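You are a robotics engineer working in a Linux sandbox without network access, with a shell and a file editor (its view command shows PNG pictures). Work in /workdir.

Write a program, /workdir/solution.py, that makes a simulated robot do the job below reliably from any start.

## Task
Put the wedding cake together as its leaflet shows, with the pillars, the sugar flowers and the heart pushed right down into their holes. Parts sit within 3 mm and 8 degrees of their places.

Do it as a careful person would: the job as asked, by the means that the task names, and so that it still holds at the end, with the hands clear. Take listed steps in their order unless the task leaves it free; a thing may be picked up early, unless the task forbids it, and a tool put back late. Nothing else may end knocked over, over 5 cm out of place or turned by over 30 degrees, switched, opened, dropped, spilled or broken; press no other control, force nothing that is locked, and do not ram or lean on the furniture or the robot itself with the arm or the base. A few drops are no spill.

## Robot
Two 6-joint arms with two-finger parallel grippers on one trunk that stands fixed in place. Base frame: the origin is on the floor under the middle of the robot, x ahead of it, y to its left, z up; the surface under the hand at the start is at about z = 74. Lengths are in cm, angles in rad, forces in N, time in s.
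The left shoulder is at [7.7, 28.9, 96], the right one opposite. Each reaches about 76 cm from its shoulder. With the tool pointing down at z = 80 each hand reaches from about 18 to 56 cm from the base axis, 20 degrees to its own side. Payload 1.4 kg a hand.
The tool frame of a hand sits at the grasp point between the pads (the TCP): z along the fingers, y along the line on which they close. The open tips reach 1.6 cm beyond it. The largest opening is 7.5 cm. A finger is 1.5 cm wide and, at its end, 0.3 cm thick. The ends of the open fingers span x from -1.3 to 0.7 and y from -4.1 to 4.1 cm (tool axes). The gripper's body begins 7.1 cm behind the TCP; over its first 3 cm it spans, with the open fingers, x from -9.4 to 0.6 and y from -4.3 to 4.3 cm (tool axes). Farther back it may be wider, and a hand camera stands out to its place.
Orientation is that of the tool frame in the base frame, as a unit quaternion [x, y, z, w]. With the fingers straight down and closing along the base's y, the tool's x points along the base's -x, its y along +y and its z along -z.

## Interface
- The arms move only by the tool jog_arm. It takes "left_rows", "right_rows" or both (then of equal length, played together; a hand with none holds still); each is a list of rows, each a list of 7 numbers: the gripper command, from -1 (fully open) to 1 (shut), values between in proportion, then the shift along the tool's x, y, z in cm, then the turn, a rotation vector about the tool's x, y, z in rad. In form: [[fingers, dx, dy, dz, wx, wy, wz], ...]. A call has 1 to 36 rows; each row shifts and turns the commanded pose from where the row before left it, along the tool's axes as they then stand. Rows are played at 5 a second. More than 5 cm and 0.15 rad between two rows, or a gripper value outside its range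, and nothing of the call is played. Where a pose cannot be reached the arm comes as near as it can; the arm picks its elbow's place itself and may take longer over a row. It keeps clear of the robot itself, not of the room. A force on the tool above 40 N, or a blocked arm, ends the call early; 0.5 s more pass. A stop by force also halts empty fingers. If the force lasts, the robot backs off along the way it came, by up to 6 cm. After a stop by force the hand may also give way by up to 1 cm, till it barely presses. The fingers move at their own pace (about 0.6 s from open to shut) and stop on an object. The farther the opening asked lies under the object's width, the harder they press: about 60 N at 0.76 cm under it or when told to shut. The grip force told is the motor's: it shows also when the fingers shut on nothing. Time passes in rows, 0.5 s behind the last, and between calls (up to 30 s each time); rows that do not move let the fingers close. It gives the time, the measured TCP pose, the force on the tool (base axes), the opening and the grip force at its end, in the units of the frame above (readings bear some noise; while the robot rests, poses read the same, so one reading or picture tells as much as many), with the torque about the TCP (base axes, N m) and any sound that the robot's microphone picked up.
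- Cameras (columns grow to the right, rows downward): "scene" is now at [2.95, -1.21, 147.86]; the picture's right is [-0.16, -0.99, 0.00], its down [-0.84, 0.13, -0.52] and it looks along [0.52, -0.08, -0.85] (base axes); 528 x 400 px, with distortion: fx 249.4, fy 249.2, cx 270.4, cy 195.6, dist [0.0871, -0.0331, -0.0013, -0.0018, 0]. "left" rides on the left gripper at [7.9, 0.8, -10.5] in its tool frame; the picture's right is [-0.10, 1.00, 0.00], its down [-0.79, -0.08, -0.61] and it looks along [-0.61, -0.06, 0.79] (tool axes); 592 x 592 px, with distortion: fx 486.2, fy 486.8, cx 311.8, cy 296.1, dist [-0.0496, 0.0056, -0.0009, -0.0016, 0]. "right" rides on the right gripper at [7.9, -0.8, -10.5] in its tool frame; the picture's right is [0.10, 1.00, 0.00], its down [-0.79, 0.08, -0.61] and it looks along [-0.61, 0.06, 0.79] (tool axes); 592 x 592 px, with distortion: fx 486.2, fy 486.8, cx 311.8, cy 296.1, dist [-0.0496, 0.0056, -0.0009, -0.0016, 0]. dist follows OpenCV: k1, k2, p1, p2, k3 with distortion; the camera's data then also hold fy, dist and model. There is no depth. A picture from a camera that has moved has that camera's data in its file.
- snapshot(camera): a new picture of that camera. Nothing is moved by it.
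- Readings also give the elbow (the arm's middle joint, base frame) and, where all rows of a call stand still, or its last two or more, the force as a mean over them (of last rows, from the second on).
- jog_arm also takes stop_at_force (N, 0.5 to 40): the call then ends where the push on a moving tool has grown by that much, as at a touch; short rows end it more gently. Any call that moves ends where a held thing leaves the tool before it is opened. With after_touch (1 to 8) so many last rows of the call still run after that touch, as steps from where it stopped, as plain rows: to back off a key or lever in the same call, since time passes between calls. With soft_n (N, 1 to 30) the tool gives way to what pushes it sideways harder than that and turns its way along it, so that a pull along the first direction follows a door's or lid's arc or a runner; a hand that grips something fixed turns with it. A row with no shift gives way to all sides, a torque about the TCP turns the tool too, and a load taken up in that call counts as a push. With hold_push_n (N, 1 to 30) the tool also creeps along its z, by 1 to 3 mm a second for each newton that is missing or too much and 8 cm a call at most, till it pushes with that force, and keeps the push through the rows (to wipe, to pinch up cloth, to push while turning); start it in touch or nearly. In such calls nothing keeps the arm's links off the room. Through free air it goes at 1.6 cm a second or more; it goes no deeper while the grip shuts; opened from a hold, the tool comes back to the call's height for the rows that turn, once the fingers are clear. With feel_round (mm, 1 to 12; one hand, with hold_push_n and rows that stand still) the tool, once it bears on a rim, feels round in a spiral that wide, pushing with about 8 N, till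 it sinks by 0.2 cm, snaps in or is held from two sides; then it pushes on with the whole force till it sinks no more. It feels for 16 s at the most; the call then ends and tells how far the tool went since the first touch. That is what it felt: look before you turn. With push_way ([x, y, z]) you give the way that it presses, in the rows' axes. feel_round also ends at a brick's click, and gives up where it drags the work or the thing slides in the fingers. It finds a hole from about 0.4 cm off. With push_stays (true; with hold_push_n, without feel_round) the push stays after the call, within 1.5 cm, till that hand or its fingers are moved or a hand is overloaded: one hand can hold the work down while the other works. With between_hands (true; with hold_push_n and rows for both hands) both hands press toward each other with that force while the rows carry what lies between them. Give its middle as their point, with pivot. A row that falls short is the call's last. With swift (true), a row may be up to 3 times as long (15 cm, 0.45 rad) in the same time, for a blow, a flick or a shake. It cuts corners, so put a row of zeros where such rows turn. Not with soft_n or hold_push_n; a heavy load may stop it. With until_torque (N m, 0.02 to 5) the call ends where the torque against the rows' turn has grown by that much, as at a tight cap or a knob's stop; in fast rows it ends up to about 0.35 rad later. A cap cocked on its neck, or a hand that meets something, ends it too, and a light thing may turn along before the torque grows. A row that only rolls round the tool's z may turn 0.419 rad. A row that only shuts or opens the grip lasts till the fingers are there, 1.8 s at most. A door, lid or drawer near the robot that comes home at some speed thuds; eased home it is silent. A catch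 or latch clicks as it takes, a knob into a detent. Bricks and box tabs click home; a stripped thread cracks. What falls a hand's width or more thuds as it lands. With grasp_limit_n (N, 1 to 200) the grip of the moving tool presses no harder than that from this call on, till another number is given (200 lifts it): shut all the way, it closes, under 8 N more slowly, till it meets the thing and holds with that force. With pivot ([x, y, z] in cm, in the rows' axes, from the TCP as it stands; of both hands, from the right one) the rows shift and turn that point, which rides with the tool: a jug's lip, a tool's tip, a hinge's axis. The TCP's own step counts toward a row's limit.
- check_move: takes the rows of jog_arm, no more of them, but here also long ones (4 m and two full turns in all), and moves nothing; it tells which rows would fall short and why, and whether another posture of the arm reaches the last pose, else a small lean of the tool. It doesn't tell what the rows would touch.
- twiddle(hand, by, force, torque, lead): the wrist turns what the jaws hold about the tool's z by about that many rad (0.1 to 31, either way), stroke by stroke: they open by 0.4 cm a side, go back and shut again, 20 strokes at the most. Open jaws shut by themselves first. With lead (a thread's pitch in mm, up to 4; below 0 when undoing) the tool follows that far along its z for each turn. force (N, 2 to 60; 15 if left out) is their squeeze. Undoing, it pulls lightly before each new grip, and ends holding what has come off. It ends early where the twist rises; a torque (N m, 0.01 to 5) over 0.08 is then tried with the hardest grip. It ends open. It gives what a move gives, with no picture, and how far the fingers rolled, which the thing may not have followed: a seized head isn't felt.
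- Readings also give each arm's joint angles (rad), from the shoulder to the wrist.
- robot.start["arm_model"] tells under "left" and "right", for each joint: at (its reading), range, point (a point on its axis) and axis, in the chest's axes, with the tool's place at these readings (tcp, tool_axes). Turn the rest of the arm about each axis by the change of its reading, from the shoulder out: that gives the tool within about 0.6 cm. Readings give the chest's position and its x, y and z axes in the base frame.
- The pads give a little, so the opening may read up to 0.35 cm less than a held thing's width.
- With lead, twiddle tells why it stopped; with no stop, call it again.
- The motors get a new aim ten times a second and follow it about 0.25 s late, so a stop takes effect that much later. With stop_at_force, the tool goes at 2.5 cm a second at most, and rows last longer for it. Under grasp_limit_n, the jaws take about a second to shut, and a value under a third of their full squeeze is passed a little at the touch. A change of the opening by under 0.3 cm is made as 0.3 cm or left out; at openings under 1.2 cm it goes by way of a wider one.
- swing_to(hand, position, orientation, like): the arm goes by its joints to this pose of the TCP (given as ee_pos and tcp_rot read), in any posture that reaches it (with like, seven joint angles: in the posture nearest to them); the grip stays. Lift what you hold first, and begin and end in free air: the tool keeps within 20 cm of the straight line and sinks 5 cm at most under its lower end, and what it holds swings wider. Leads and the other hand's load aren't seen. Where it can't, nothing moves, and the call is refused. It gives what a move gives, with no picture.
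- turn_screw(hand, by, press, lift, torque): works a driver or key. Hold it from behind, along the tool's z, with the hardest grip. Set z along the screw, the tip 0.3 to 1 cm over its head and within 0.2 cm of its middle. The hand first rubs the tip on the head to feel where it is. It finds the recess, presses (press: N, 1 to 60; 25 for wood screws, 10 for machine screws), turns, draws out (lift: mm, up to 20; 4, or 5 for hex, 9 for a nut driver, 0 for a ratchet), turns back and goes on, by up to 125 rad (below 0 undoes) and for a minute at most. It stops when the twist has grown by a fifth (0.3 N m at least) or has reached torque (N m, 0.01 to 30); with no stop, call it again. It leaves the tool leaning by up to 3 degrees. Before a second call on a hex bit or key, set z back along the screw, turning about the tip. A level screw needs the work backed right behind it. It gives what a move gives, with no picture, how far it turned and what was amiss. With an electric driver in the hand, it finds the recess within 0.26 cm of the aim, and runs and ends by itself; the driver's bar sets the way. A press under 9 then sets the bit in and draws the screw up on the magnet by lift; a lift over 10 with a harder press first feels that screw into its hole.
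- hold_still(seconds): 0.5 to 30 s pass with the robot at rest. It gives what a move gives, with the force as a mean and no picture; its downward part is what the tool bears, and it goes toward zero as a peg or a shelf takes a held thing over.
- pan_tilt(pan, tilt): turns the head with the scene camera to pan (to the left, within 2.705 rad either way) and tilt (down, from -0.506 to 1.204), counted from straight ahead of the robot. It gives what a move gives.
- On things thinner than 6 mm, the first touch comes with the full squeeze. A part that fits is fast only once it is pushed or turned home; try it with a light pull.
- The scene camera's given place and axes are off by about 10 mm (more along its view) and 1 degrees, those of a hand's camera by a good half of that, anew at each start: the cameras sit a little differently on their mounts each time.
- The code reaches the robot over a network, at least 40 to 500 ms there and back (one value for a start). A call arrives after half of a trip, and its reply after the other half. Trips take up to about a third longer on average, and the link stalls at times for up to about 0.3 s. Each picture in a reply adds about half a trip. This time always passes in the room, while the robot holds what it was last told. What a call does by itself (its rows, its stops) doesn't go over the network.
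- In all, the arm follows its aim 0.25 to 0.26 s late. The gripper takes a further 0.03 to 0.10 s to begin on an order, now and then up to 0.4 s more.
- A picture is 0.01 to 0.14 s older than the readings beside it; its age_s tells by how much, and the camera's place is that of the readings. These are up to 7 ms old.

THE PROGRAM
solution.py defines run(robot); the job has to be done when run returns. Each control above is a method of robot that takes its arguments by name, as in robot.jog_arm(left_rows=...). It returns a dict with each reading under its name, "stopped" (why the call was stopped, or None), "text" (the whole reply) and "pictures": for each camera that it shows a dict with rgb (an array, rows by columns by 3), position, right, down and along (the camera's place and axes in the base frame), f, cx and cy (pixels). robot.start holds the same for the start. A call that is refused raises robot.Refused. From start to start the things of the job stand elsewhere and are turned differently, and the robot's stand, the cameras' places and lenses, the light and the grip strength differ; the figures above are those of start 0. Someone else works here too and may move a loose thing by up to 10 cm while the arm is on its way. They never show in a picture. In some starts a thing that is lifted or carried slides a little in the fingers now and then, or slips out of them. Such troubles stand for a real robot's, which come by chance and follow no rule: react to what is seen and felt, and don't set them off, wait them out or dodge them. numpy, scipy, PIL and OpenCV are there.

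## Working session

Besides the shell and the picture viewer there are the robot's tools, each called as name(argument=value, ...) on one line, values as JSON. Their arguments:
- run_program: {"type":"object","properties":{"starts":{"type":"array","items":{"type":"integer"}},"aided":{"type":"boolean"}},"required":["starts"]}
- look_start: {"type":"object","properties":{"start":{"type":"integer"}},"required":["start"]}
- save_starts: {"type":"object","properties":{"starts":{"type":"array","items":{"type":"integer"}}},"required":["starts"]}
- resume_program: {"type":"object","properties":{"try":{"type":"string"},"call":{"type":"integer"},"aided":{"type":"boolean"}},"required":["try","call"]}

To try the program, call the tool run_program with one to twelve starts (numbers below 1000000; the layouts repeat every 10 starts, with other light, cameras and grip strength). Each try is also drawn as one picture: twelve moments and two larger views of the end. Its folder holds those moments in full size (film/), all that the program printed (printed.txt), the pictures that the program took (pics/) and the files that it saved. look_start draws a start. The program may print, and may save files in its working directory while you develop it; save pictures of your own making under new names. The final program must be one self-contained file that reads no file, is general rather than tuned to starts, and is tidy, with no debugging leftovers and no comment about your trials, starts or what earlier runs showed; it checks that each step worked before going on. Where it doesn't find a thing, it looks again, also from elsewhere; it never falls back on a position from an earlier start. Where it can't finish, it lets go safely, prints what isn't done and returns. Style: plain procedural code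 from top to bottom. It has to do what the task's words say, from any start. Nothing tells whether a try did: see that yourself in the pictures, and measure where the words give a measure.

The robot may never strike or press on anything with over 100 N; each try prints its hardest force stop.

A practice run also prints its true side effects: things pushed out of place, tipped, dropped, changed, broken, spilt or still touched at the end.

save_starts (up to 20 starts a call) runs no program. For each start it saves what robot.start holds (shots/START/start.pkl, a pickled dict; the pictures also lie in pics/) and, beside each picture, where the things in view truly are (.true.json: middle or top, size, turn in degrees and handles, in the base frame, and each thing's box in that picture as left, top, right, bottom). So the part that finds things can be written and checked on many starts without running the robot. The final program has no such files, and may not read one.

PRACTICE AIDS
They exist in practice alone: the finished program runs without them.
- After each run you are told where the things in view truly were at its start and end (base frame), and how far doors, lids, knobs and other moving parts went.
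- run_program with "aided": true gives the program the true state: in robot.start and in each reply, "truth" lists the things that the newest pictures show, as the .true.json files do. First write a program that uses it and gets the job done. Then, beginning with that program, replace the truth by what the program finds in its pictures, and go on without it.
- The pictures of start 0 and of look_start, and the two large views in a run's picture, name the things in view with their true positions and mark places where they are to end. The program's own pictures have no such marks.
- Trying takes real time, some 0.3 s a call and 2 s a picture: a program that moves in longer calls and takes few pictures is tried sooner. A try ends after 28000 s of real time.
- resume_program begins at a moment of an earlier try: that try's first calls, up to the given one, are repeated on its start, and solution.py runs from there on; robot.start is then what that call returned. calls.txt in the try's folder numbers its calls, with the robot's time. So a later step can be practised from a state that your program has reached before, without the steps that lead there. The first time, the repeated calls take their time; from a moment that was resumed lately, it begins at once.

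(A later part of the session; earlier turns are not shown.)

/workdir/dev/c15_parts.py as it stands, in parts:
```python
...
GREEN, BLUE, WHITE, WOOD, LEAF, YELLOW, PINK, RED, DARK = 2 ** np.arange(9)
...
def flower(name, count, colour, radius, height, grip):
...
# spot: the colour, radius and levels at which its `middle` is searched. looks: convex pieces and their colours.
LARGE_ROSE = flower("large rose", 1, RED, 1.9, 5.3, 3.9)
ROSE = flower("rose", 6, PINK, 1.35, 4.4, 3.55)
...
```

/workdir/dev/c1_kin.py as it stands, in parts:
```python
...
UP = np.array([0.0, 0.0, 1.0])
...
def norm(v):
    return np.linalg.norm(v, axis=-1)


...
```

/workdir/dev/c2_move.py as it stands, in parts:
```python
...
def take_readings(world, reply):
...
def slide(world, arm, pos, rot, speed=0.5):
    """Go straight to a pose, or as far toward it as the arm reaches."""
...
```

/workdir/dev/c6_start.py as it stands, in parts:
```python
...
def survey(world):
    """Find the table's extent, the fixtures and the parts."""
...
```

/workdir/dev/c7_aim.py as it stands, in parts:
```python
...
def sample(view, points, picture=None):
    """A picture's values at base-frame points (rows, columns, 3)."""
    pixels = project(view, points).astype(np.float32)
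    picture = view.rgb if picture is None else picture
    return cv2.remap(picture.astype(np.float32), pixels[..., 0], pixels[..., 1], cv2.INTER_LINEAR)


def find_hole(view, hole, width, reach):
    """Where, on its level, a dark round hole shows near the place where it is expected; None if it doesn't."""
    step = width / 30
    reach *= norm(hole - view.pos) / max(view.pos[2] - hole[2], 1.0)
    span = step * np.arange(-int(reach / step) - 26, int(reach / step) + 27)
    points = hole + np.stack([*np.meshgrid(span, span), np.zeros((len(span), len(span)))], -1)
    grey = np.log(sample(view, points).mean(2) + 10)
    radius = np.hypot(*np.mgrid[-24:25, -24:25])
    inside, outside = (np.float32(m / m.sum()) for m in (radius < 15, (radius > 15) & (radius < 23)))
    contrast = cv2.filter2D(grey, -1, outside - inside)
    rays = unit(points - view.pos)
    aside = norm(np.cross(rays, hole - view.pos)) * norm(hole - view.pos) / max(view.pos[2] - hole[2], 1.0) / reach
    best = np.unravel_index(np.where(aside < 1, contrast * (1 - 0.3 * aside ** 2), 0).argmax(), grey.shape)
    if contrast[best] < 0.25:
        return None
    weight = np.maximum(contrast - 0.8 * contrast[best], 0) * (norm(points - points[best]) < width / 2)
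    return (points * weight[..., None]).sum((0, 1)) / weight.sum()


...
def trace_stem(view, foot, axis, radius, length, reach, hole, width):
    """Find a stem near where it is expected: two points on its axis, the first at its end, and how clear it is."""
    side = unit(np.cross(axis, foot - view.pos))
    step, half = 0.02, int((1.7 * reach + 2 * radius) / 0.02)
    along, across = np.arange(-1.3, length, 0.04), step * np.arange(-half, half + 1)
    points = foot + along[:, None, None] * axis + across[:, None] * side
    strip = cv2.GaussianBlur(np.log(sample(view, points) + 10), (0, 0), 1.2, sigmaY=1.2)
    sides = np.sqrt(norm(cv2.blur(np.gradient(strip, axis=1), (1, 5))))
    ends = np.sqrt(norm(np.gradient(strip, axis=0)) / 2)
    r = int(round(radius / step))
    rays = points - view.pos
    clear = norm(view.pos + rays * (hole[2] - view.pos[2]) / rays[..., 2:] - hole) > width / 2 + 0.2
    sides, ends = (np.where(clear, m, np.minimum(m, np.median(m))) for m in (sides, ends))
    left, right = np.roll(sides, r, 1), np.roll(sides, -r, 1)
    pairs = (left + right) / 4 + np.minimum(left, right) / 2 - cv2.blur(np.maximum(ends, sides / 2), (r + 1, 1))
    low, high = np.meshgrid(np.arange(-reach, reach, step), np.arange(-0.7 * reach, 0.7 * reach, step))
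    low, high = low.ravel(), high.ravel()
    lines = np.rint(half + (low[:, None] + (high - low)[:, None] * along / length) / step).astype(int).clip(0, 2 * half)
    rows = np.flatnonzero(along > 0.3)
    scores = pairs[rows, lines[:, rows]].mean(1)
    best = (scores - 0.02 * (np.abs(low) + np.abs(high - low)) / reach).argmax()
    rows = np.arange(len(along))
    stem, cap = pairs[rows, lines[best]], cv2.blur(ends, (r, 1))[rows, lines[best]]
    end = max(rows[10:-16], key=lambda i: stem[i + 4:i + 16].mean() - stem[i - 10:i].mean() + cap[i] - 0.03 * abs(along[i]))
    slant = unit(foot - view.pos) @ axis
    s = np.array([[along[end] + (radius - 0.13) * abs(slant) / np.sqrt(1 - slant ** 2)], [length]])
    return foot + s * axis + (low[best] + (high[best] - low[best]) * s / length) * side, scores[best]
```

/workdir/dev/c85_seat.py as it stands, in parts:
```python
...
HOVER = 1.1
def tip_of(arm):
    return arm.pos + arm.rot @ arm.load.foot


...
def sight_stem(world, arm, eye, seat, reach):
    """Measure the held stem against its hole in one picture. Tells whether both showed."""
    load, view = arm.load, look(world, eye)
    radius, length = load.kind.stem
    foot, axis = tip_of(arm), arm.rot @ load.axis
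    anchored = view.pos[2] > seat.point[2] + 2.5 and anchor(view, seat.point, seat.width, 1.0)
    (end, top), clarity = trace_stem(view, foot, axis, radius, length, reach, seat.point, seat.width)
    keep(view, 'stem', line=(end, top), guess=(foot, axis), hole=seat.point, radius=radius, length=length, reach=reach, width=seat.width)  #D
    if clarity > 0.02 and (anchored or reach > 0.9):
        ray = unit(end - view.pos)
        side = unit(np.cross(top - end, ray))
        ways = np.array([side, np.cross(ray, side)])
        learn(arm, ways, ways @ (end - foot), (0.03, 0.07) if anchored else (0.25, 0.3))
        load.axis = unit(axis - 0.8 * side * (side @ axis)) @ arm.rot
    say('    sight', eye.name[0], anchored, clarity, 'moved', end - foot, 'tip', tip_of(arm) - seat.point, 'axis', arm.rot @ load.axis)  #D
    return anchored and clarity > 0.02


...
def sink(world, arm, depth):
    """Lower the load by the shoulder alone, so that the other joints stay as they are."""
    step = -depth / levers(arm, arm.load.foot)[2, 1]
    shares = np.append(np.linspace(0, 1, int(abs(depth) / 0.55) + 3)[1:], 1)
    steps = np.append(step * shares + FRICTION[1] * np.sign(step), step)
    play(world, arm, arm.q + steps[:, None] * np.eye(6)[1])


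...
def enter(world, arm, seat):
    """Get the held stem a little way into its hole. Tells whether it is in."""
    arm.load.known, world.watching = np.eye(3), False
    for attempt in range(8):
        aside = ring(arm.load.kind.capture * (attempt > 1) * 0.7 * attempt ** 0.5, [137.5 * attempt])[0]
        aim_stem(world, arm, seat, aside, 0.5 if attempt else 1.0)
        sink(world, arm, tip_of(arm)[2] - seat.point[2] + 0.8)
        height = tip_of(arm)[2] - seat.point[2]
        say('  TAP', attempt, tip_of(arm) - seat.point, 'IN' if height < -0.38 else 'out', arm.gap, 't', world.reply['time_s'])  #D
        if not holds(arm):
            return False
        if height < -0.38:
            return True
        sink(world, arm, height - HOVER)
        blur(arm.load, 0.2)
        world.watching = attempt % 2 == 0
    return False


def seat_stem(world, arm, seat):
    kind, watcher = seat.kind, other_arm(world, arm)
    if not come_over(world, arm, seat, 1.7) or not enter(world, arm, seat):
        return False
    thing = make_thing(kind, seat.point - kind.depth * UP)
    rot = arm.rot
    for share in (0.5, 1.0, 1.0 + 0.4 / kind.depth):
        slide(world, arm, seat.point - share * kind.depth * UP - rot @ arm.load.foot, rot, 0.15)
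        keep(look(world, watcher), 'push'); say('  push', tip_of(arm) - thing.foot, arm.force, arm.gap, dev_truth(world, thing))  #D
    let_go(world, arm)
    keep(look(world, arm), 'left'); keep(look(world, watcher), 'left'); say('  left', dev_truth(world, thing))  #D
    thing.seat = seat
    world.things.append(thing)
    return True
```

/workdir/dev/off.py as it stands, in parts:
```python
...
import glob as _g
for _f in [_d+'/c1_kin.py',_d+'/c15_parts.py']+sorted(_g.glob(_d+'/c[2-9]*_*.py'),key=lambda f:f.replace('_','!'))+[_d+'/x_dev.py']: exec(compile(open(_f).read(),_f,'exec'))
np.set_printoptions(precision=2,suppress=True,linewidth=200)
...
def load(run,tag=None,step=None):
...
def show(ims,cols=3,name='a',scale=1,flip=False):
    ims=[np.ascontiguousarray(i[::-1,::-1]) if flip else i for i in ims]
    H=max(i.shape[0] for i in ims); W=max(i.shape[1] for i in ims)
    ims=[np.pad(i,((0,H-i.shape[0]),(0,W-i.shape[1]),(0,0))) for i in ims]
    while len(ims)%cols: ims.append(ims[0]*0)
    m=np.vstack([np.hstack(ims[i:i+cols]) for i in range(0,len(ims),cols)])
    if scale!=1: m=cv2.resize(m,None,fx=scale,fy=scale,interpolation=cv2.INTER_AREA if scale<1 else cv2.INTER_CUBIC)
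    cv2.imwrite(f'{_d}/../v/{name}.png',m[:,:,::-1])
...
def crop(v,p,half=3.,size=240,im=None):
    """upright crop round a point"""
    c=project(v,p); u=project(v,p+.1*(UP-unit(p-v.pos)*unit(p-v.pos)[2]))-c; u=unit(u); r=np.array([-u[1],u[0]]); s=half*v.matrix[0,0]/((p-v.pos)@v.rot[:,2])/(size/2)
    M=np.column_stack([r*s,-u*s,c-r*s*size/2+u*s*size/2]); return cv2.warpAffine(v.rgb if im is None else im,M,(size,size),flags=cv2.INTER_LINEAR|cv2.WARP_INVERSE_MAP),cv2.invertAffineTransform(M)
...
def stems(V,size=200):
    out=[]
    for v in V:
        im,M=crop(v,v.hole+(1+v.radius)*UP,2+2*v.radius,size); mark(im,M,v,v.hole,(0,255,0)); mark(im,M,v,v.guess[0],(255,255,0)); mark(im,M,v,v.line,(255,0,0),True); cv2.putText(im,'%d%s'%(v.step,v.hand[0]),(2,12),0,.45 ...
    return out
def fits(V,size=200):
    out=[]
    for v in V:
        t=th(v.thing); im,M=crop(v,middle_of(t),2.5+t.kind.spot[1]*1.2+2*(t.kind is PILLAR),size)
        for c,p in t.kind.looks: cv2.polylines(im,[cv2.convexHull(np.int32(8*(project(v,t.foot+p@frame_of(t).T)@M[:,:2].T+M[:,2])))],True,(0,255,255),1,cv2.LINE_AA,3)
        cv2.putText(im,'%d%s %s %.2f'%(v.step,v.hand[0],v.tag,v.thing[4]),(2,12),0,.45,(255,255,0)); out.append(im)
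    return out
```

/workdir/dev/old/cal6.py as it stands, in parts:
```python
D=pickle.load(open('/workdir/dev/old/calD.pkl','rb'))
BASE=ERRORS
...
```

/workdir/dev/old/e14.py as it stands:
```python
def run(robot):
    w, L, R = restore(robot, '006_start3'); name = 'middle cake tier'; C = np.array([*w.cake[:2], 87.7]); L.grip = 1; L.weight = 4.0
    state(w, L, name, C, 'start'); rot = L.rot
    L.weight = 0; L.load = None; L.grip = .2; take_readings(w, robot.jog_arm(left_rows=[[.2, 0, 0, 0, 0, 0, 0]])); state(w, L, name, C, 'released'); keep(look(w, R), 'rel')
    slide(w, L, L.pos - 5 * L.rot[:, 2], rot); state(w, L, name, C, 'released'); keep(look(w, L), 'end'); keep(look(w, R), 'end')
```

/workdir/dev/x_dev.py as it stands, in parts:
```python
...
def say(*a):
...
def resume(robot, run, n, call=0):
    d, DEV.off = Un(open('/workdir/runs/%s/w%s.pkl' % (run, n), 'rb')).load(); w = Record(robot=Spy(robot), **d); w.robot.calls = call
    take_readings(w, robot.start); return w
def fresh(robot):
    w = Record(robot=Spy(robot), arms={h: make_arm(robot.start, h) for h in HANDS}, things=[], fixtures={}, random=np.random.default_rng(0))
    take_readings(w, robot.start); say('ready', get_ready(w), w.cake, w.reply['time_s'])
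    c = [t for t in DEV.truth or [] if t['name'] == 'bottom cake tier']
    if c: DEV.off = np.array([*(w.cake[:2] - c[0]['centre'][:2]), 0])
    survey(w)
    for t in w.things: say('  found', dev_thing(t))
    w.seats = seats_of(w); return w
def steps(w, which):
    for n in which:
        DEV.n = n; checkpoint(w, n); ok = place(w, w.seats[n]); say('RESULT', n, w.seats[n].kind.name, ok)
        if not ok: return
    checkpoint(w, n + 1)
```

```bash
cd /workdir; dev/lg | head -130
```

```text
ready True [44.79 -4.82 .01] 95.00
  found (middle tier [53.51 17.74 73.97] [.00 .00 1.00] 0.00 0.92)
  found (heart [43.91 -35.02 75.59] [.00 .00 1.00] 0.00 0.82)
  found (collar [26.97 -13.09 73.98] [.00 .00 1.00] 0.00 0.79)
  found (rose [44.19 -56.81 74.80] [-.49 .85 .17] 0.00 0.78)
  found (collar [27.61 3.82 74.00] [.00 .00 1.00] 0.00 0.77)
  found (rosebud [26.40 -37.64 74.03] [.00 .00 1.00] 0.00 0.77)
  found (rosebud [26.46 -30.08 74.02] [.00 .00 1.00] 0.00 0.76)
  found (pillar [44.20 33.96 74.52] [.00 .00 1.00] 0.00 0.74)
  found (rose [43.51 -49.71 74.01] [.00 .00 1.00] 0.00 0.73)
  found (collar [36.72 24.13 73.97] [.00 .00 1.00] 0.00 0.73)
  found (rose [26.09 -19.01 73.99] [.00 .00 1.00] 0.00 0.71)
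  found (rose [28.04 -42.26 74.01] [.00 .00 1.00] 0.00 0.67)
  found (top tier [38.67 44.97 73.96] [.00 .00 1.00] 0.00 0.65)
  found (rosebud [49.19 -30.77 74.02] [.00 .00 1.00] 0.00 0.65)
  found (pillar [50.37 33.56 74.51] [.00 .00 1.00] 0.00 0.64)
  found (large rose [48.94 -22.18 74.00] [.00 .00 1.00] 0.00 0.62)
  found (rose [28.33 -51.46 77.99] [.26 .46 -.85] 0.00 0.59)
  found (pillar [55.89 33.22 74.50] [.00 .00 1.00] 0.00 0.45)
  found (rose [49.30 -48.59 73.96] [.00 .00 1.00] 0.00 0.39)
=== CHECKPOINT 0 call 126 t 214.50 cpu 31.19
FETCH large rose [44.79 -4.82 82.20] left:[-9.30 2.10 2.20 2.00 1.90 1.80 1.60 1.30] right:[1.90 2.10 2.20 2.00 1.90 1.80 1.60 1.10]
  inspect right (large rose [48.68 -22.31 74.06] [.00 .00 1.00] 0.00 0.59) was [48.94 -22.18 77.80] T?
  plan 4.37 True right t 248.50
  last look [.04 .01 .06] 0.54 1.00
  last look [.03 -.00 .04] 0.46 1.00
  at grip [.12 -.05 .25] [.20 .60 .20]
  lifted gap 3.89 lean 0.54 pinch [.05 .00 1.16] T?
  over (2.19 30.00) t 272.60
    sight r True 0.2779393 moved [-.20 .32 .08] tip [-.29 .33 1.80] axis [.02 -.03 1.00]
  watch ([.39 -.81 -.44] 25.88 1.20) t 279.50
    sight l True 0.40189347 moved [-.04 -.02 .03] tip [-.30 .28 1.83] axis [-.00 -.04 1.00]
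   aim 0 miss [-.60 .08 .43] doubt 0.06
    sight r True 0.17834185 moved [.12 -.18 -.20] tip [.21 -.04 .79] axis [.02 -.07 1.00]
    sight l True 0.41470435 moved [-.00 .01 -.09] tip [.21 -.03 .75] axis [.01 -.07 1.00]
   aim 1 miss [.02 -.16 -.05] doubt 0.05
    sight r True 0.22627854 moved [.03 -.05 .09] tip [.07 -.07 .89] axis [-.01 .01 1.00]
    sight l True 0.42011514 moved [.05 .03 -.04] tip [.12 -.05 .85] axis [-.01 .01 1.00]
   aim 2 miss [-.08 -.19 .00] doubt 0.06
    sight r True 0.20946482 moved [.00 -.00 -.03] tip [.25 .16 .94] axis [-.01 .00 1.00]
    sight l True 0.4159967 moved [.02 .01 -.00] tip [.26 .17 .93] axis [-.02 -.00 1.00]
   aim 3 miss [.05 .02 .00] doubt 0.05
  TAP 0 [-.05 -.08 -.47] IN 3.86 t 293.70
  push [.08 .02 1.61] [1.20 -.40 .20] 3.86 T?
  push [.03 -.01 .37] [.00 1.10 .50] 3.86 T?
  push [.07 .01 .26] [-.30 .40 1.00] 3.86 T?
  left T?
RESULT 0 large rose True
=== CHECKPOINT 1 call 172 t 304.80 cpu 35.50
FETCH pillar [49.39 -4.79 82.20] left:[-9.10 -9.00 2.00 1.80 1.60 1.50 .90 .90] right:[-9.10 2.20 2.00 1.80 1.60 1.40 1.30 1.10]
  inspect left (pillar [43.81 34.00 74.61] [.00 .00 1.00] 0.00 0.78) was [44.20 33.96 82.52] (T [.18 -.22 -.16] tilt 0 yaw -94.00)
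  plan 4.15 True left t 322.10
  last look [.12 .12 .19] 0.50 1.00
  last look [.11 .10 .22] 0.35 1.00
  at grip [.01 -.04 .07] [1.00 -.20 -1.10]
  lifted gap 1.51 lean 0.54 pinch [-.11 .00 1.06] (T [-.56 -.44 2.83] tilt 1 yaw -94.00)
  over (2.17 330.00) t 343.40
    sight l True 0.22880022 moved [-.15 -.23 .36] tip [-.18 -.24 1.81] axis [.01 .00 1.00]
  watch ([.69 .56 -.46] 21.59 1.43) t 350.00
    sight r True 0.22020097 moved [-.24 .29 -.36] tip [-.48 -.05 1.75] axis [.01 .00 1.00]
   aim 0 miss [-.71 .15 .35] doubt 0.07
    sight l True 0.18283108 moved [.03 .06 .61] tip [.31 -.24 1.67] axis [-.00 .02 1.00]
    sight r True 0.21248305 moved [-.04 .05 -.40] tip [.26 -.22 1.53] axis [-.02 .03 1.00]
   aim 1 miss [.03 -.03 .13] doubt 0.05
    sight l True 0.22595215 moved [.03 .08 .50] tip [.36 -.25 1.50] axis [-.02 .03 1.00]
    sight r True 0.21120492 moved [-.05 .06 -.44] tip [.30 -.22 1.36] axis [-.03 .04 1.00]
   aim 2 miss [.07 -.03 .00] doubt 0.05
  TAP 0 [.02 .08 .03] out 1.51 t 362.60
    sight l True 0.1725303 moved [-.01 .04 1.81] tip [.73 -.31 .96] axis [-.02 .01 1.00]
    sight r True 0.0050437017 moved [-.13 .14 1.59] tip [.73 -.31 .96] axis [-.02 .01 1.00]
  watch ([.37 .86 -.36] 23.83 1.10) t 370.80
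    sight r True 0.015789406 moved [-.12 .05 1.25] tip [.71 -.29 .97] axis [-.02 .01 1.00]
  watch ([.58 .65 -.50] 25.22 1.08) t 377.40
    sight r True 0.012435542 moved [-.14 .13 .62] tip [.70 -.27 .98] axis [-.02 .01 1.00]
   aim 0 miss [.52 -.12 .00] doubt 0.20
    sight l True 0.25671172 moved [.01 .02 -.18] tip [.35 -.33 1.02] axis [-.02 .01 1.00]
    sight r True 0.009741621 moved [-.06 .06 .30] tip [.35 -.33 1.02] axis [-.02 .01 1.00]
  watch ([.47 .76 -.45] 24.70 1.29) t 385.20
    sight r True 0.00784436 moved [-.05 .03 1.86] tip [.36 -.31 1.02] axis [-.02 .01 1.00]
  watch ([.40 .80 -.44] 25.31 1.24) t 392.90
    sight r True 0.015925359 moved [-.21 .11 1.15] tip [.29 -.24 1.02] axis [-.01 .01 1.00]
   aim 1 miss [.12 -.09 .00] doubt 0.21
    sight l True 0.25607836 moved [-.07 -.12 -.02] tip [.44 -.28 .84] axis [-.01 .01 1.00]
    sight r True 0.017737607 moved [-.30 .16 .11] tip [.44 -.28 .84] axis [-.01 .01 1.00]
   aim 2 miss [.29 -.16 .00] doubt 0.22
    sight l True 0.2540367 moved [-.02 -.04 -.18] tip [.21 -.24 1.35] axis [-.01 .02 1.00]
    sight r True 0.027990852 moved [-.26 .15 .93] tip [-.06 -.04 1.95] axis [-.02 .02 1.00]
   aim 3 miss [-.29 .15 .55] doubt 0.05
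    sight l True 0.25780135 moved [.04 .07 .41] tip [.24 -.13 .85] axis [-.01 .01 1.00]
    sight r True 0.24288051 moved [-.22 .11 -.25] tip [.09 -.05 .81] axis [.00 .00 1.00]
   aim 4 miss [-.06 .07 .00] doubt 0.05
  TAP 1 [.06 -.09 .02] out 1.51 t 410.40
    sight l True 0.2545851 moved [.08 .10 .98] tip [.49 -.29 .60] axis [.01 .00 1.00]
  watch ([.41 .82 -.41] 24.49 1.22) t 420.00
    sight r True 0.095779985 moved [-.43 .23 -.12] tip [.11 -.08 .70] axis [.04 -.01 1.00]
   aim 0 miss [-.05 .29 -.10] doubt 0.06
    sight l True 0.2617218 moved [.02 .01 .40] tip [.18 -.23 .84] axis [.04 -.02 1.00]
    sight r True 0.24990316 moved [-.13 .07 -.20] tip [.09 -.18 .79] axis [.02 -.01 1.00]
   aim 1 miss [-.08 .18 -.01] doubt 0.05
    sight l True 0.26564297 moved [-.05 -.11 .50] tip [.17 -.16 .72] axis [.02 -.01 1.00]
    sight r True 0.24226503 moved [-.13 .06 -.08] tip [.08 -.11 .72] axis [.02 -.01 1.00]
   aim 2 miss [-.09 .26 -.08] doubt 0.05
    sight l True 0.2586844 moved [.02 .01 .45] tip [.13 -.15 .80] axis [.02 -.01 1.00]
    sight r True 0.2403632 moved [-.04 .02 -.21] tip [.11 -.15 .73] axis [.02 -.01 1.00]
   aim 3 miss [-.06 .22 -.07] doubt 0.05
    sight l True 0.26474172 moved [.03 .03 .17] tip [.17 -.20 .86] axis [.02 .00 1.00]
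    sight r True 0.25051484 moved [-.10 .04 -.30] tip [.11 -.17 .78] axis [.02 .00 1.00]
   aim 4 miss [-.05 .19 -.02] doubt 0.05
    sight l True 0.25720865 moved [.04 .05 .49] tip [.14 -.22 .89] axis [.02 .00 1.00]
    sight r True 0.24702668 moved [-.10 .04 -.30] tip [.08 -.20 .81] axis [.02 .00 1.00]
   aim 5 miss [-.09 .17 .00] doubt 0.05
  TAP 2 [.09 -.01 .11] out 1.51 t 451.40
    sight l True 0.27963904 moved [.01 -.02 .88] tip [.45 -.27 .69] axis [.02 -.00 1.00]
    sight r True 0.08296911 moved [-.43 .23 -.08] tip [.07 -.05 .79] axis [.05 -.02 1.00]
   aim 0 miss [-.26 -.17 -.01] doubt 0.06
    sight l True 0.2697732 moved [.03 .03 .22] tip [.18 -.03 .84] axis [.04 -.03 1.00]
    sight r True 0.24642403 moved [-.07 .04 -.40] tip [.13 -.02 .71] axis [.01 -.02 1.00]
   aim 1 miss [-.20 -.14 -.09] doubt 0.05
    sight l True 0.2644697 moved [-.02 -.03 .22] tip [.17 -.06 .90] axis [.02 -.00 1.00]
    sight r True 0.24793008 moved [-.04 .02 -.41] tip [.15 -.06 .77] axis [.01 .00 1.00]
   aim 2 miss [-.18 -.18 -.03] doubt 0.05
    sight l True 0.26785165 moved [-.03 -.05 .23] tip [.18 -.06 .84] axis [.00 -.01 1.00]
    sight r True 0.25099987 moved [-.05 .03 -.36] tip [.14 -.05 .72] axis [.00 -.01 1.00]
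   aim 3 miss [-.19 -.17 -.08] doubt 0.05
    sight l True 0.26287502 moved [-.00 -.00 .27] tip [.18 -.08 .86] axis [-.00 -.01 1.00]
    sight r True 0.25085682 moved [-.07 .04 -.32] tip [.13 -.06 .76] axis [.00 -.01 1.00]
   aim 4 miss [-.20 -.19 -.04] doubt 0.05
    sight l True 0.26464853 moved [.07 .11 .32] tip [.15 -.11 .85] axis [-.00 -.02 1.00]
    sight r True 0.2512777 moved [-.05 .03 -.31] tip [.12 -.10 .76] axis [-.00 -.02 1.00]
   aim 5 miss [-.21 -.22 -.04] doubt 0.05
```

```bash
cd /workdir; dev/lg | sed -n '131,400p' | grep -v "sight\|aim " | head -30; dev/o <<'E'
V=load('034_start32','stem')
show(stems(V[:8]+V[8:18]+V[18:28],200),7)
E
```

```text
  TAP 3 [.08 -.02 -.27] out 1.51 t 485.10
  watch ([.55 .72 -.43] 25.26 1.20) t 490.00
  TAP 4 [.03 -.01 .03] out 1.51 t 520.30
  TAP 5 [.09 .06 .00] out 1.48 t 550.20
  watch ([.30 .85 -.43] 26.95 1.08) t 557.40
  TAP 6 [.02 -.92 2.06] out 1.48 t 589.70
  TAP 7 [-.14 -1.16 2.06] out 1.48 t 622.50
RESULT 1 pillar False
```

View /workdir/v/a.png

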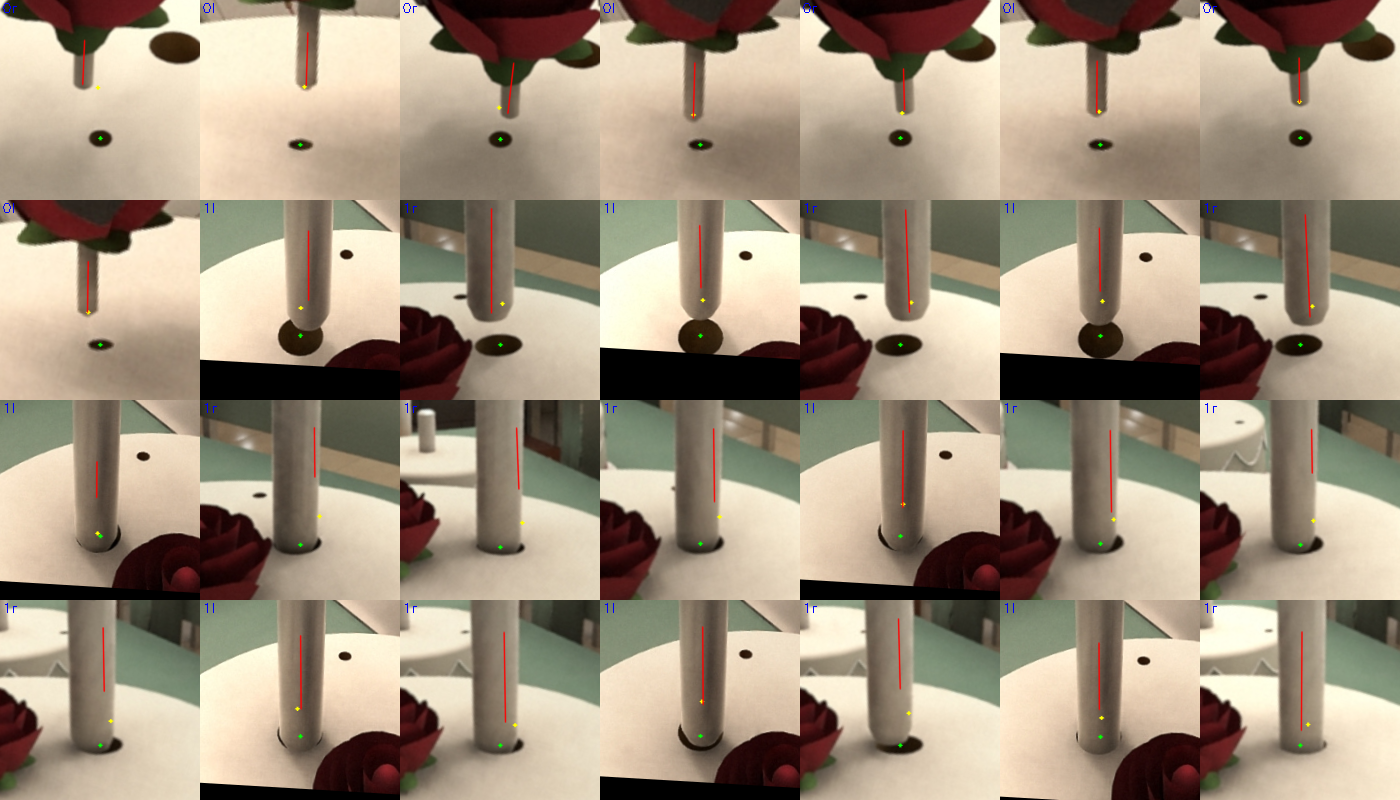

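```bash
cd /workdir; dev/o <<'E'
V=load('034_start32','push left',0)
h=load('034_start32','stem',0)[0].hole
ims=[]
for v in V:
    im,M=crop(v,h+1.5*UP,4.5,280); ims.append(im)
print([t['name'] for t in V[-1].truth])
I=load('034_start32','inspect last')
print([t['name'] for t in I[0].truth]); print([t['name'] for t in I[4].truth])
show(ims+fits(I,280),5)
E
grep -c . runs/034_start32/calls.txt; sed -n '126p;172p' runs/034_start32/calls.txt
```

```text
['bottom cake tier', 'middle cake tier', 'top cake tier', 'cake pillar', 'pillar collar', 'cake pillar', 'pillar collar', 'cake pillar', 'pillar collar', 'sugar rose', 'sugar rose', 'sugar rose', 'sugar rose', 'sugar rose', 'sugar rose', 'sugar rosebud']
['bottom cake tier', 'middle cake tier', 'top cake tier', 'cake pillar', 'pillar collar', 'cake pillar', 'pillar collar', 'cake pillar', 'pillar collar', 'sugar rose', 'sugar rose', 'sugar rose', 'sugar rose', 'sugar rose', 'sugar rose', 'sugar rosebud']
['bottom cake tier', 'middle cake tier', 'top cake tier', 'cake pillar', 'pillar collar', 'cake pillar', 'pillar collar', 'cake pillar', 'pillar collar', 'sugar rose', 'sugar rose', 'sugar rose', 'sugar rose', 'sugar rose', 'sugar rose', 'sugar rosebud']
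425
126 214.8 s snapshot
172 305.4 s snapshot
```

View /workdir/v/a.png

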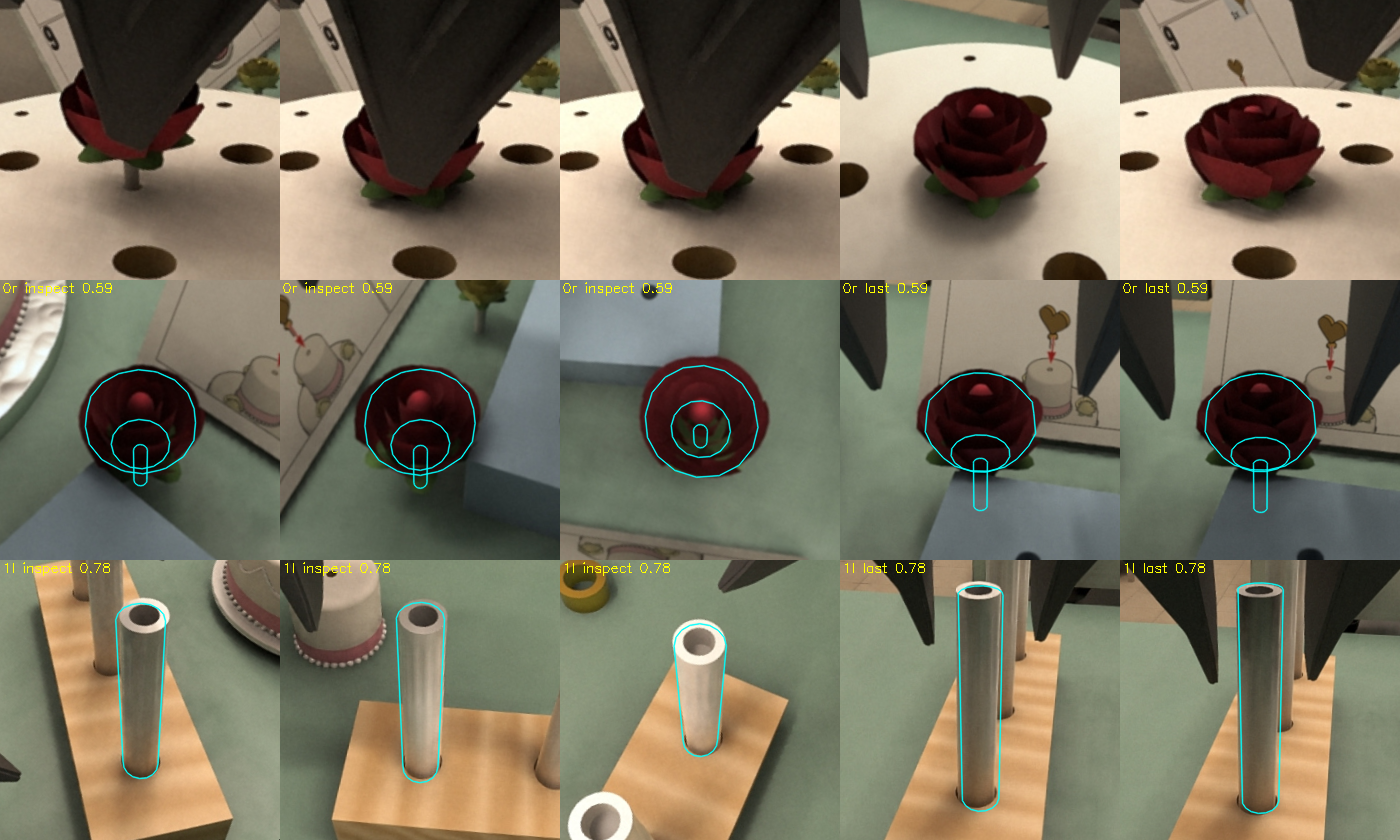

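```bash
cd /workdir; python3 - <<'E'
def sub(p,*pairs):
    p='/workdir/dev/'+p; s=open(p).read()
    for a,b in zip(pairs[::2],pairs[1::2]):
        assert s.count(a)==1,(p,a,s.count(a)); s=s.replace(a,b)
    open(p,'w').write(s)
open('/workdir/dev/ed.py','w').write('''def sub(p,*pairs):
    p='/workdir/dev/'+p; s=open(p).read()
    for a,b in zip(pairs[::2],pairs[1::2]):
        assert s.count(a)==1,(p,a,s.count(a)); s=s.replace(a,b)
    open(p,'w').write(s)
def between(p,a,b,new):
    p='/workdir/dev/'+p; s=open(p).read(); i=s.index(a); j=s.index(b,i+1) if b else len(s)
    open(p,'w').write(s[:i]+new+s[j:])
''')
exec(open('/workdir/dev/ed.py').read())
sub('c7_aim.py',"    grey = np.log(sample(view, points).mean(2) + 10)\n","    grey = sample(view, points).mean(2)\n",
 "cv2.filter2D(grey, -1, outside - inside)","cv2.filter2D(np.log(grey + 10), -1, outside - inside)",
 "    if contrast[best] < 0.25:","    if contrast[best] < 0.25 or grey[norm(points - points[best]) < 0.6 * width].min() == 0:",
 "(radius - 0.13) * abs(slant)","0.42 * radius * abs(slant)")
sub('c15_parts.py','flower("large rose", 1, RED, 1.9, 5.3, 3.9)','flower("large rose", 1, RED, 2.05, 5.4, 3.9)')
sub('c85_seat.py',"    if clarity > 0.02 and (anchored or reach > 0.9):","    if clarity > 0.11 and (anchored or reach > 0.9):",
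 "(0.03, 0.07) if anchored else (0.25, 0.3))","np.array([0.03, 0.07 + 2 * radius * ray[2] ** 4]) + 0.22 * (not anchored))",
 "anchored and clarity > 0.02","anchored and clarity > 0.11","anchored, clarity, 'moved'","anchored, float(clarity), 'moved'",
 '''        sink(world, arm, tip_of(arm)[2] - seat.point[2] + 0.8)
''','''        sink(world, arm, tip_of(arm)[2] - seat.point[2] + 0.55)
        say('  sunk', tip_of(arm) - seat.point)  #D
        slide(world, arm, seat.point + aside - probe * UP - arm.rot @ arm.load.foot, arm.rot, 0.15)
''',"    arm.load.known, world.watching = np.eye(3), False\n","    arm.load.known, world.watching = np.eye(3), False\n    probe = 1.2 + arm.load.kind.stem[0]\n",
 "'IN' if height < -0.38 else 'out', arm.gap,","'IN' if height < -0.5 * probe else 'out', arm.gap, arm.force,","        if height < -0.38:","        if height < -0.5 * probe:",
 "        sink(world, arm, height - HOVER)\n","        slide(world, arm, seat.point + 1.5 * UP - arm.rot @ arm.load.foot, arm.rot, 0.2)\n",
 "for share in (0.5, 1.0, 1.0 + 0.4 / kind.depth):","for share in (1.0, 1.0 + 0.8 / kind.depth):")
sub('x_dev.py',"    take_readings(w, robot.start); return w","    take_readings(w, robot.start); blind(w); return w\ndef blind(w):\n    if 'truth' in w.robot.start and not getattr(w, 'blind', 0): w.blind = 1; w.robot.pan_tilt(pan=2.6, tilt=-.5); w.robot.snapshot(camera='scene')",
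 "    survey(w)\n","    blind(w); survey(w)\n")
E
cat > dev/e31.py <<'E'
def run(robot):
    steps(resume(robot, '034_start32', 0, 126), range(4))
E
./mk dev/e31.py
```

```text
(no output)
```

resume_program(try="runs/034_start32", call=126, aided=true)

```text
start 32: the program ran to its end; ended at 520 s after 168 calls; force stops 0; side effects: none; picture: runs/035_start32/film.png
truly, at the start (base frame, cm): bottom cake tier middle [45.5, -5.0, 78.1], turned -90.0 degrees; middle cake tier middle [54.3, 17.5, 78.7], turned -75.0 degrees; top cake tier middle [39.0, 44.4, 76.6], turned -39.0 degrees; cake pillar middle [44.7, 33.6, 80.7], turned -94.0 degrees; pillar collar middle [28.5, 3.5, 74.8], turned -63.0 degrees; cake pillar middle [50.7, 33.1, 80.7], turned -94.0 degrees; pillar collar middle [27.7, -13.3, 74.8], turned -153.0 degrees; cake pillar middle [56.7, 32.7, 80.7], turned -94.0 degrees; pillar collar middle [37.6, 23.7, 74.8], turned -106.0 degrees; sugar rose middle [28.5, -42.4, 76.2], turned -42.0 degrees; sugar rose middle [51.3, -49.3, 76.2], turned 26.0 degrees; sugar rose middle [29.4, -50.6, 76.1], turned -25.0 degrees; sugar rose middle [26.7, -19.2, 76.2], turned -113.0 degrees; sugar rose middle [43.6, -55.1, 75.3], turned -152.0 degrees; sugar rose middle [43.8, -49.7, 76.2], turned 21.0 degrees; sugar rosebud middle [27.0, -37.7, 76.0], turned 91.0 degrees
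truly, at the end (base frame, cm): bottom cake tier middle [45.5, -5.0, 78.1], turned -90.0 degrees; middle cake tier middle [54.3, 17.5, 78.7], turned -75.0 degrees; cake pillar middle [50.1, -5.0, 81.4], turned -124.0 degrees; cake pillar middle [43.2, -1.1, 81.4], turned -143.0 degrees; cake pillar middle [43.2, -9.0, 81.5], turned -133.0 degrees; large sugar rose middle [45.6, -5.0, 82.4], turned 154.0 degrees; heart topper middle [44.5, -35.1, 78.4], turned -90.0 degrees; flower holder middle [39.0, -32.5, 75.6], turned -90.0 degrees; leaflet middle [63.1, -39.5, 87.3], turned -90.0 degrees; pillar holder middle [50.7, 32.9, 75.7], turned -95.0 degrees; pistachio mousse ring middle [85.0, -4.0, 92.1], turned 180.0 degrees
```

```bash
cd /workdir; dev/lg | grep -v "last look\|FETCH\|at grip" | head -110
```

```text
=== CHECKPOINT 0 call 128 t 214.80 cpu 0.51
  inspect right (large rose [48.66 -22.30 74.04] [.00 .00 1.00] 0.00 0.70) was [48.94 -22.18 77.85] (T [.03 .08 -.14] tilt 2 yaw 134.00)
  plan 4.37 True right t 235.30
  lifted gap 3.89 lean 0.53 pinch [-.19 .00 1.11] (T [-.40 -.21 .68] tilt 1 yaw 134.00)
  over (2.19 30.00) t 256.10
    sight r True 0.28 moved [-.05 .08 .11] tip [-.16 .12 1.93] axis [.00 -.01 1.00]
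  watch ([.39 -.81 -.44] 25.88 1.17) t 262.90
    sight l True 0.40 moved [.06 .03 -.10] tip [-.11 .16 1.83] axis [-.01 -.02 1.00]
   aim 0 miss [-.42 -.05 .43] doubt 0.08
    sight r True 0.26 moved [.07 -.10 .03] tip [.31 .02 1.20] axis [-.02 -.01 1.00]
    sight l True 0.39 moved [.00 .00 -.01] tip [.31 .02 1.20] axis [-.04 -.02 1.00]
   aim 1 miss [.04 -.17 .00] doubt 0.06
    sight r True 0.26 moved [-.01 .02 .03] tip [.25 .13 1.22] axis [-.03 -.03 1.00]
    sight l True 0.40 moved [.02 .01 -.01] tip [.26 .14 1.22] axis [-.04 -.03 1.00]
   aim 2 miss [-.02 -.04 .00] doubt 0.06
  sunk [-.09 -.05 -.16]
  TAP 0 [.03 -.02 -1.05] IN 3.89 [1.10 .30 .90] t 277.60
  push [.04 -.03 .28] [.20 .10 -.10] 3.89 (T [-.10 .00 .10] tilt 1 yaw 154.00)
  push [.18 .09 -.03] [-.30 .00 1.00] 3.89 (T [.10 .00 -.20] tilt 0 yaw 154.00)
  left (T [.10 .00 -.10] tilt 0 yaw 154.00)
RESULT 0 large rose True
=== CHECKPOINT 1 call 169 t 286.00 cpu 4.42
  inspect left (pillar [43.81 34.06 74.61] [.00 .00 1.00] 0.00 0.78) was [44.20 33.96 82.52] (T [.18 -.28 -.16] tilt 0 yaw -94.00)
  plan 4.08 True left t 304.10
  lifted gap 1.51 lean 0.53 pinch [-.16 .00 .94] (T [-.55 -.19 3.11] tilt 1 yaw -94.00)
  over (2.07 340.00) t 325.70
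    sight l True 0.21 moved [-.08 -.20 .07] tip [-.13 -.18 1.58] axis [.00 -.00 1.00]
  watch ([.25 .88 -.41] 21.80 1.34) t 334.70
    sight r True 0.24 moved [-.25 .07 .10] tip [-.35 -.10 1.71] axis [.00 .00 1.00]
   aim 0 miss [-.59 .10 .31] doubt 0.10
    sight l True 0.20 moved [.01 .04 .32] tip [.19 -.10 1.00] axis [-.01 -.00 1.00]
    sight r True 0.20 moved [-.02 .01 -.01] tip [.18 -.10 .99] axis [-.01 -.00 1.00]
   aim 1 miss [.01 .05 .00] doubt 0.08
  sunk [-.18 .10 .30]
  TAP 0 [-.12 .17 -2.44] IN 1.51 [-4.00 2.50 -1.50] t 344.50
  push [-.12 .10 .68] [.40 .00 .90] 1.51 (T [.10 -.13 .45] tilt 1 yaw -124.00)
  push [-.11 .10 .17] [-3.80 3.80 1.50] 1.51 (T [.00 -.13 -.05] tilt 1 yaw -124.00)
  left (T [.00 -.03 -.05] tilt 0 yaw -124.00)
RESULT 1 pillar True
=== CHECKPOINT 2 call 206 t 353.60 cpu 7.81
  inspect left (pillar [49.95 33.55 74.55] [.00 .00 1.00] 0.00 0.74) was [50.37 33.56 82.51] (T [.04 -.27 -.10] tilt 0 yaw -94.00)
  plan 4.34 True left t 375.40
  lifted gap 1.48 lean 0.36 pinch [.14 .00 1.19] (T [-.64 -.26 3.19] tilt 2 yaw -93.00)
  over (2.19 320.00) t 399.20
    sight l True 0.29 moved [-.14 -.14 .51] tip [.17 -.32 2.32] axis [-.01 .01 1.00]
  watch ([.40 .80 -.45] 23.39 1.34) t 405.80
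    sight r True 0.22 moved [-.28 .15 -.08] tip [-.06 -.03 2.18] axis [-.01 .01 1.00]
  watch ([.84 .23 -.48] 22.94 1.29) t 416.00
    sight r True 0.25 moved [.01 -.04 .05] tip [-.05 -.04 2.18] axis [-.01 .01 1.00]
   aim 0 miss [-.31 .18 .78] doubt 0.08
    sight l True 0.15 moved [.02 .02 2.04] tip [.12 -.10 .97] axis [-.01 -.01 1.00]
    sight r True 0.28 moved [.02 -.08 -.01] tip [.16 -.15 .97] axis [-.01 -.00 1.00]
   aim 1 miss [-.04 .02 .00] doubt 0.08
  sunk [-.15 .13 -.16]
  TAP 0 [.09 -.01 -1.57] IN 1.48 [-3.10 1.40 -.90] t 425.70
  push [.05 .08 .53] [-1.60 1.30 -.50] 1.48 (T [.12 -.07 .55] tilt 0 yaw -143.00)
  push [.05 .06 -.07] [-1.20 2.40 1.20] 1.48 (T [.12 -.07 -.05] tilt 0 yaw -143.00)
  left (T [.02 .03 .05] tilt 0 yaw -143.00)
RESULT 2 pillar True
=== CHECKPOINT 3 call 246 t 435.50 cpu 15.58
  inspect left (pillar [55.98 33.71 74.51] [.00 .00 1.00] 0.00 0.58) was [55.89 33.22 82.50] (T [.01 -.93 -.06] tilt 0 yaw -94.00)
  plan 4.18 True left t 458.60
  lifted gap 1.48 lean 0.52 pinch [-.34 -.00 1.17] (T [-.75 -.44 3.07] tilt 2 yaw -93.00)
  over (2.17 330.00) t 483.20
    sight l True 0.32 moved [.01 .02 -.53] tip [-.06 .26 2.03] axis [-.00 -.00 1.00]
  watch ([.46 .78 -.42] 20.24 1.53) t 489.60
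    sight r True 0.35 moved [-.11 .06 .23] tip [-.17 .34 2.21] axis [-.01 -.00 1.00]
   aim 0 miss [-.37 .56 .81] doubt 0.10
    sight l True 0.26 moved [-.07 -.09 .48] tip [.19 -.36 1.05] axis [-.01 .01 1.00]
    sight r True 0.35 moved [.02 -.01 -.08] tip [.20 -.37 1.01] axis [-.00 .01 1.00]
   aim 1 miss [.04 -.19 .00] doubt 0.08
    sight l True 0.25 moved [-.07 -.10 .60] tip [.07 -.22 .94] axis [-.00 .00 1.00]
    sight r True 0.38 moved [-.02 .01 .41] tip [.06 -.21 1.11] axis [.00 .00 1.00]
   aim 2 miss [-.12 -.01 .00] doubt 0.07
    sight l True 0.27 moved [-.03 -.05 .40] tip [.10 -.20 1.12] axis [-.00 -.00 1.00]
    sight r True 0.40 moved [-.00 .00 .20] tip [.10 -.19 1.19] axis [-.01 .00 1.00]
   aim 3 miss [-.08 .01 .00] doubt 0.07
  sunk [-.11 .06 .05]
  TAP 0 [.03 .01 -1.56] IN 1.48 [1.40 -1.50 .30] t 509.60
  push [-.04 .08 .50] [-.90 -.20 -.10] 1.48 (T [-.02 -.10 .35] tilt 1 yaw -133.00)
  push [-.01 .06 .05] [.10 -1.80 2.90] 1.48 (T [-.02 -.00 -.05] tilt 1 yaw -133.00)
  left (T [-.02 -.00 .05] tilt 0 yaw -133.00)
RESULT 3 pillar True
=== CHECKPOINT 4 call 294 t 518.80 cpu 20.37
```

```bash
cd /workdir; grep -n "1\.86\|2\.3" dev/old/e14.py dev/old/e15.py dev/old/e16.py | cut -c1-260; for r in 022 023 024 025; do echo "== $r"; grep -c . runs/${r}_start3/log.txt; done; r=$(grep -l "preload" runs/02*/log.txt | tail -1); echo $r; cut -c1-150 $r | sed -n '2,30p'
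```

```text
dev/old/e16.py:10:        t = tr(w, name)[0]; c = np.array(t['centre']); thing = make_thing(MIDDLE_TIER, c - 4.75 * UP); C = C0 + (2.3 + a) * ax + b * pe
dev/old/e16.py:17:        rot = T @ turn(2, np.radians(-90 + yaw - tr(w, name)[0]['yaw'])) @ L.rot; off = 1.86 * (T @ ax) @ rot; tip = L.load.foot + off
dev/old/e16.py:22:            tip = (np.array(t['centre']) + T @ (-4.75 * UP + 1.86 * ax) - L.pos) @ L.rot; rot = turn(2, np.radians(-90 + yaw - t['yaw'])) @ L.rot
== 022
31
== 023
61
== 024
76
== 025
30
runs/024_start3/log.txt
--- lifted (0, 0, 0) t 201.400 tcp [42.87 23.29 85.7 ] obj [42.9 23.2 81.9] tilt 1 yaw -72.000 in tool [ 2.04 -0.09  3.21] gap 0.970 gf 8.400 F [ 0.6 
[ 0.07 -0.03 -0.14]
over t 215.400 tcp [46.44 -3.46 97.26] obj [46.  -3.8 93.6] tilt 9 yaw -90.000 in tool [2.17 0.1  3.  ] gap 0.970 gf 8.200 F [ 2.4 -0.7 -2. ]
[-0.04 -0.01 -0.25]
over t 216.600 tcp [46.55 -3.58 97.3 ] obj [46.1 -3.9 93.6] tilt 9 yaw -90.000 in tool [2.21 0.12 3.01] gap 0.970 gf 7.600 F [ 2.7 -2.6 -2.4]
down t 218.600 tcp [46.52 -3.5  95.87] obj [46.  -3.9 92.2] tilt 9 yaw -91.000 in tool [ 2.14 -0.01  3.04] gap 0.970 gf 7.400 F [-2.1  0.6 -5.6]
    tip [-0.18  0.25 -0.47]
down t 220.200 tcp [46.46 -3.39 95.65] obj [46.  -3.8 92. ] tilt 9 yaw -92.000 in tool [2.06 0.01 3.08] gap 0.970 gf 7.800 F [-1.9  0.9 -4.5]
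    tip [-0.3   0.39 -0.68]
preload t 221.200 tcp [46.48 -3.   95.58] obj [46.1 -3.7 92. ] tilt 9 yaw -92.000 in tool [ 1.84 -0.2   3.17] gap 0.970 gf 8.100 F [ 0.  -2.7 -1. ]
caged t 223.600 tcp [46.26 -3.42 95.6 ] obj [45.9 -4.2 91.9] tilt 8 yaw -90.000 in tool [ 1.86 -0.17  3.31] gap 1.480 gf 1.100 F [-1.7 -0.3 -0.8]
caged t 225.900 tcp [46.26 -3.43 95.61] obj [45.9 -4.2 91.9] tilt 8 yaw -90.000 in tool [ 1.86 -0.16  3.32] gap 1.480 gf 0.700 F [-1.2  0.  -1.3]
lowered t 228.000 tcp [45.66 -4.42 95.86] obj [45.6 -4.7 91.6] tilt 0 yaw -90.000 in tool [2.1  0.42 3.69] gap 1.500 gf 1.100 F [0.2 0.5 0.1]
released t 228.800 tcp [45.64 -4.44 95.87] obj [45.5 -5.1 91.5] tilt 0 yaw -90.000 in tool [2.09 0.07 3.89] gap 4.500 gf 0.100 F [ 1.6 -0.8  0.7]
released t 230.800 tcp [44.22 -3.01 98.93] obj [45.5 -5.1 91.5] tilt 0 yaw -90.000 in tool [ 2.23 -0.04  7.51] gap 4.500 gf 0.000 F [-1.3 -0.2 -0.2]
--- lifted (0, 0.2, 0) t 242.500 tcp [44.81 -4.78 99.21] obj [44.9 -4.6 94.9] tilt 1 yaw -91.000 in tool [2.41 0.22 3.57] gap 1.000 gf 7.000 F [-2.9  
[ 0.04 -0.04  0.02]
over t 251.400 tcp [46.47 -3.31 97.32] obj [46.3 -3.8 93.1] tilt 9 yaw -90.000 in tool [2.17 0.18 3.65] gap 1.000 gf 6.700 F [-1.   0.6 -4.5]
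[ 0.02 -0.02  0.27]
over t 252.600 tcp [46.44 -3.48 97.33] obj [46.3 -4.  93.1] tilt 9 yaw -90.000 in tool [2.14 0.19 3.69] gap 1.000 gf 7.200 F [ 1.4 -1.4 -3.4]
down t 254.500 tcp [46.32 -3.4  96.86] obj [46.2 -3.9 92.7] tilt 9 yaw -90.000 in tool [2.05 0.2  3.65] gap 1.000 gf 6.700 F [-0.8  0.  -3.8]
    tip [-0.22  0.17 -0.04]
down t 256.600 tcp [46.15 -3.25 96.16] obj [46.  -3.8 92. ] tilt 9 yaw -91.000 in tool [2.   0.12 3.69] gap 0.970 gf 9.200 F [ 1.1 -1.  -2.6]
    tip [-0.5   0.43 -0.74]
preload t 257.600 tcp [46.15 -2.81 96.02] obj [46.  -3.7 91.9] tilt 9 yaw -92.000 in tool [ 1.83 -0.17  3.8 ] gap 0.950 gf 8.800 F [ 2.8 -2.3  1. ]
caged t 260.400 tcp [45.96 -3.35 96.08] obj [45.8 -4.2 91.9] tilt 7 yaw -90.000 in tool [ 1.89 -0.08  3.83] gap 1.480 gf 0.700 F [-1.  -1.6 -0.5]
caged t 262.700 tcp [45.95 -3.36 96.08] obj [45.8 -4.3 91.9] tilt 7 yaw -90.000 in tool [ 1.85 -0.15  3.87] gap 1.480 gf 0.900 F [-0.1 -1.1 -0.2]
lowered t 264.700 tcp [45.29 -4.18 96.07] obj [45.6 -4.7 91.6] tilt 0 yaw -90.000 in tool [1.78 0.43 4.13] gap 1.450 gf 0.000 F [ 1.3 -2.1  0.6]
released t 265.500 tcp [45.24 -4.22 96.08] obj [45.5 -5.  91.5] tilt 0 yaw -90.000 in tool [1.79 0.2  4.3 ] gap 4.450 gf 0.200 F [ 2.4 -1.8  1.5]
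```

```bash
cd /workdir; r=$(grep -l "preload" runs/02*/log.txt | tail -1 | cut -d/ -f2); dev/o <<E
V=load('$r'); print([(v.tag,v.hand) for v in V[:8]])
show([v.rgb for v in V[:6]],3,flip=True,scale=.8)
E
```

```text
[('over', 'left'), ('over', 'right'), ('down', 'right'), ('cage', 'right'), ('cage', 'right'), ('rel', 'right'), ('over', 'left'), ('over', 'right')]
```

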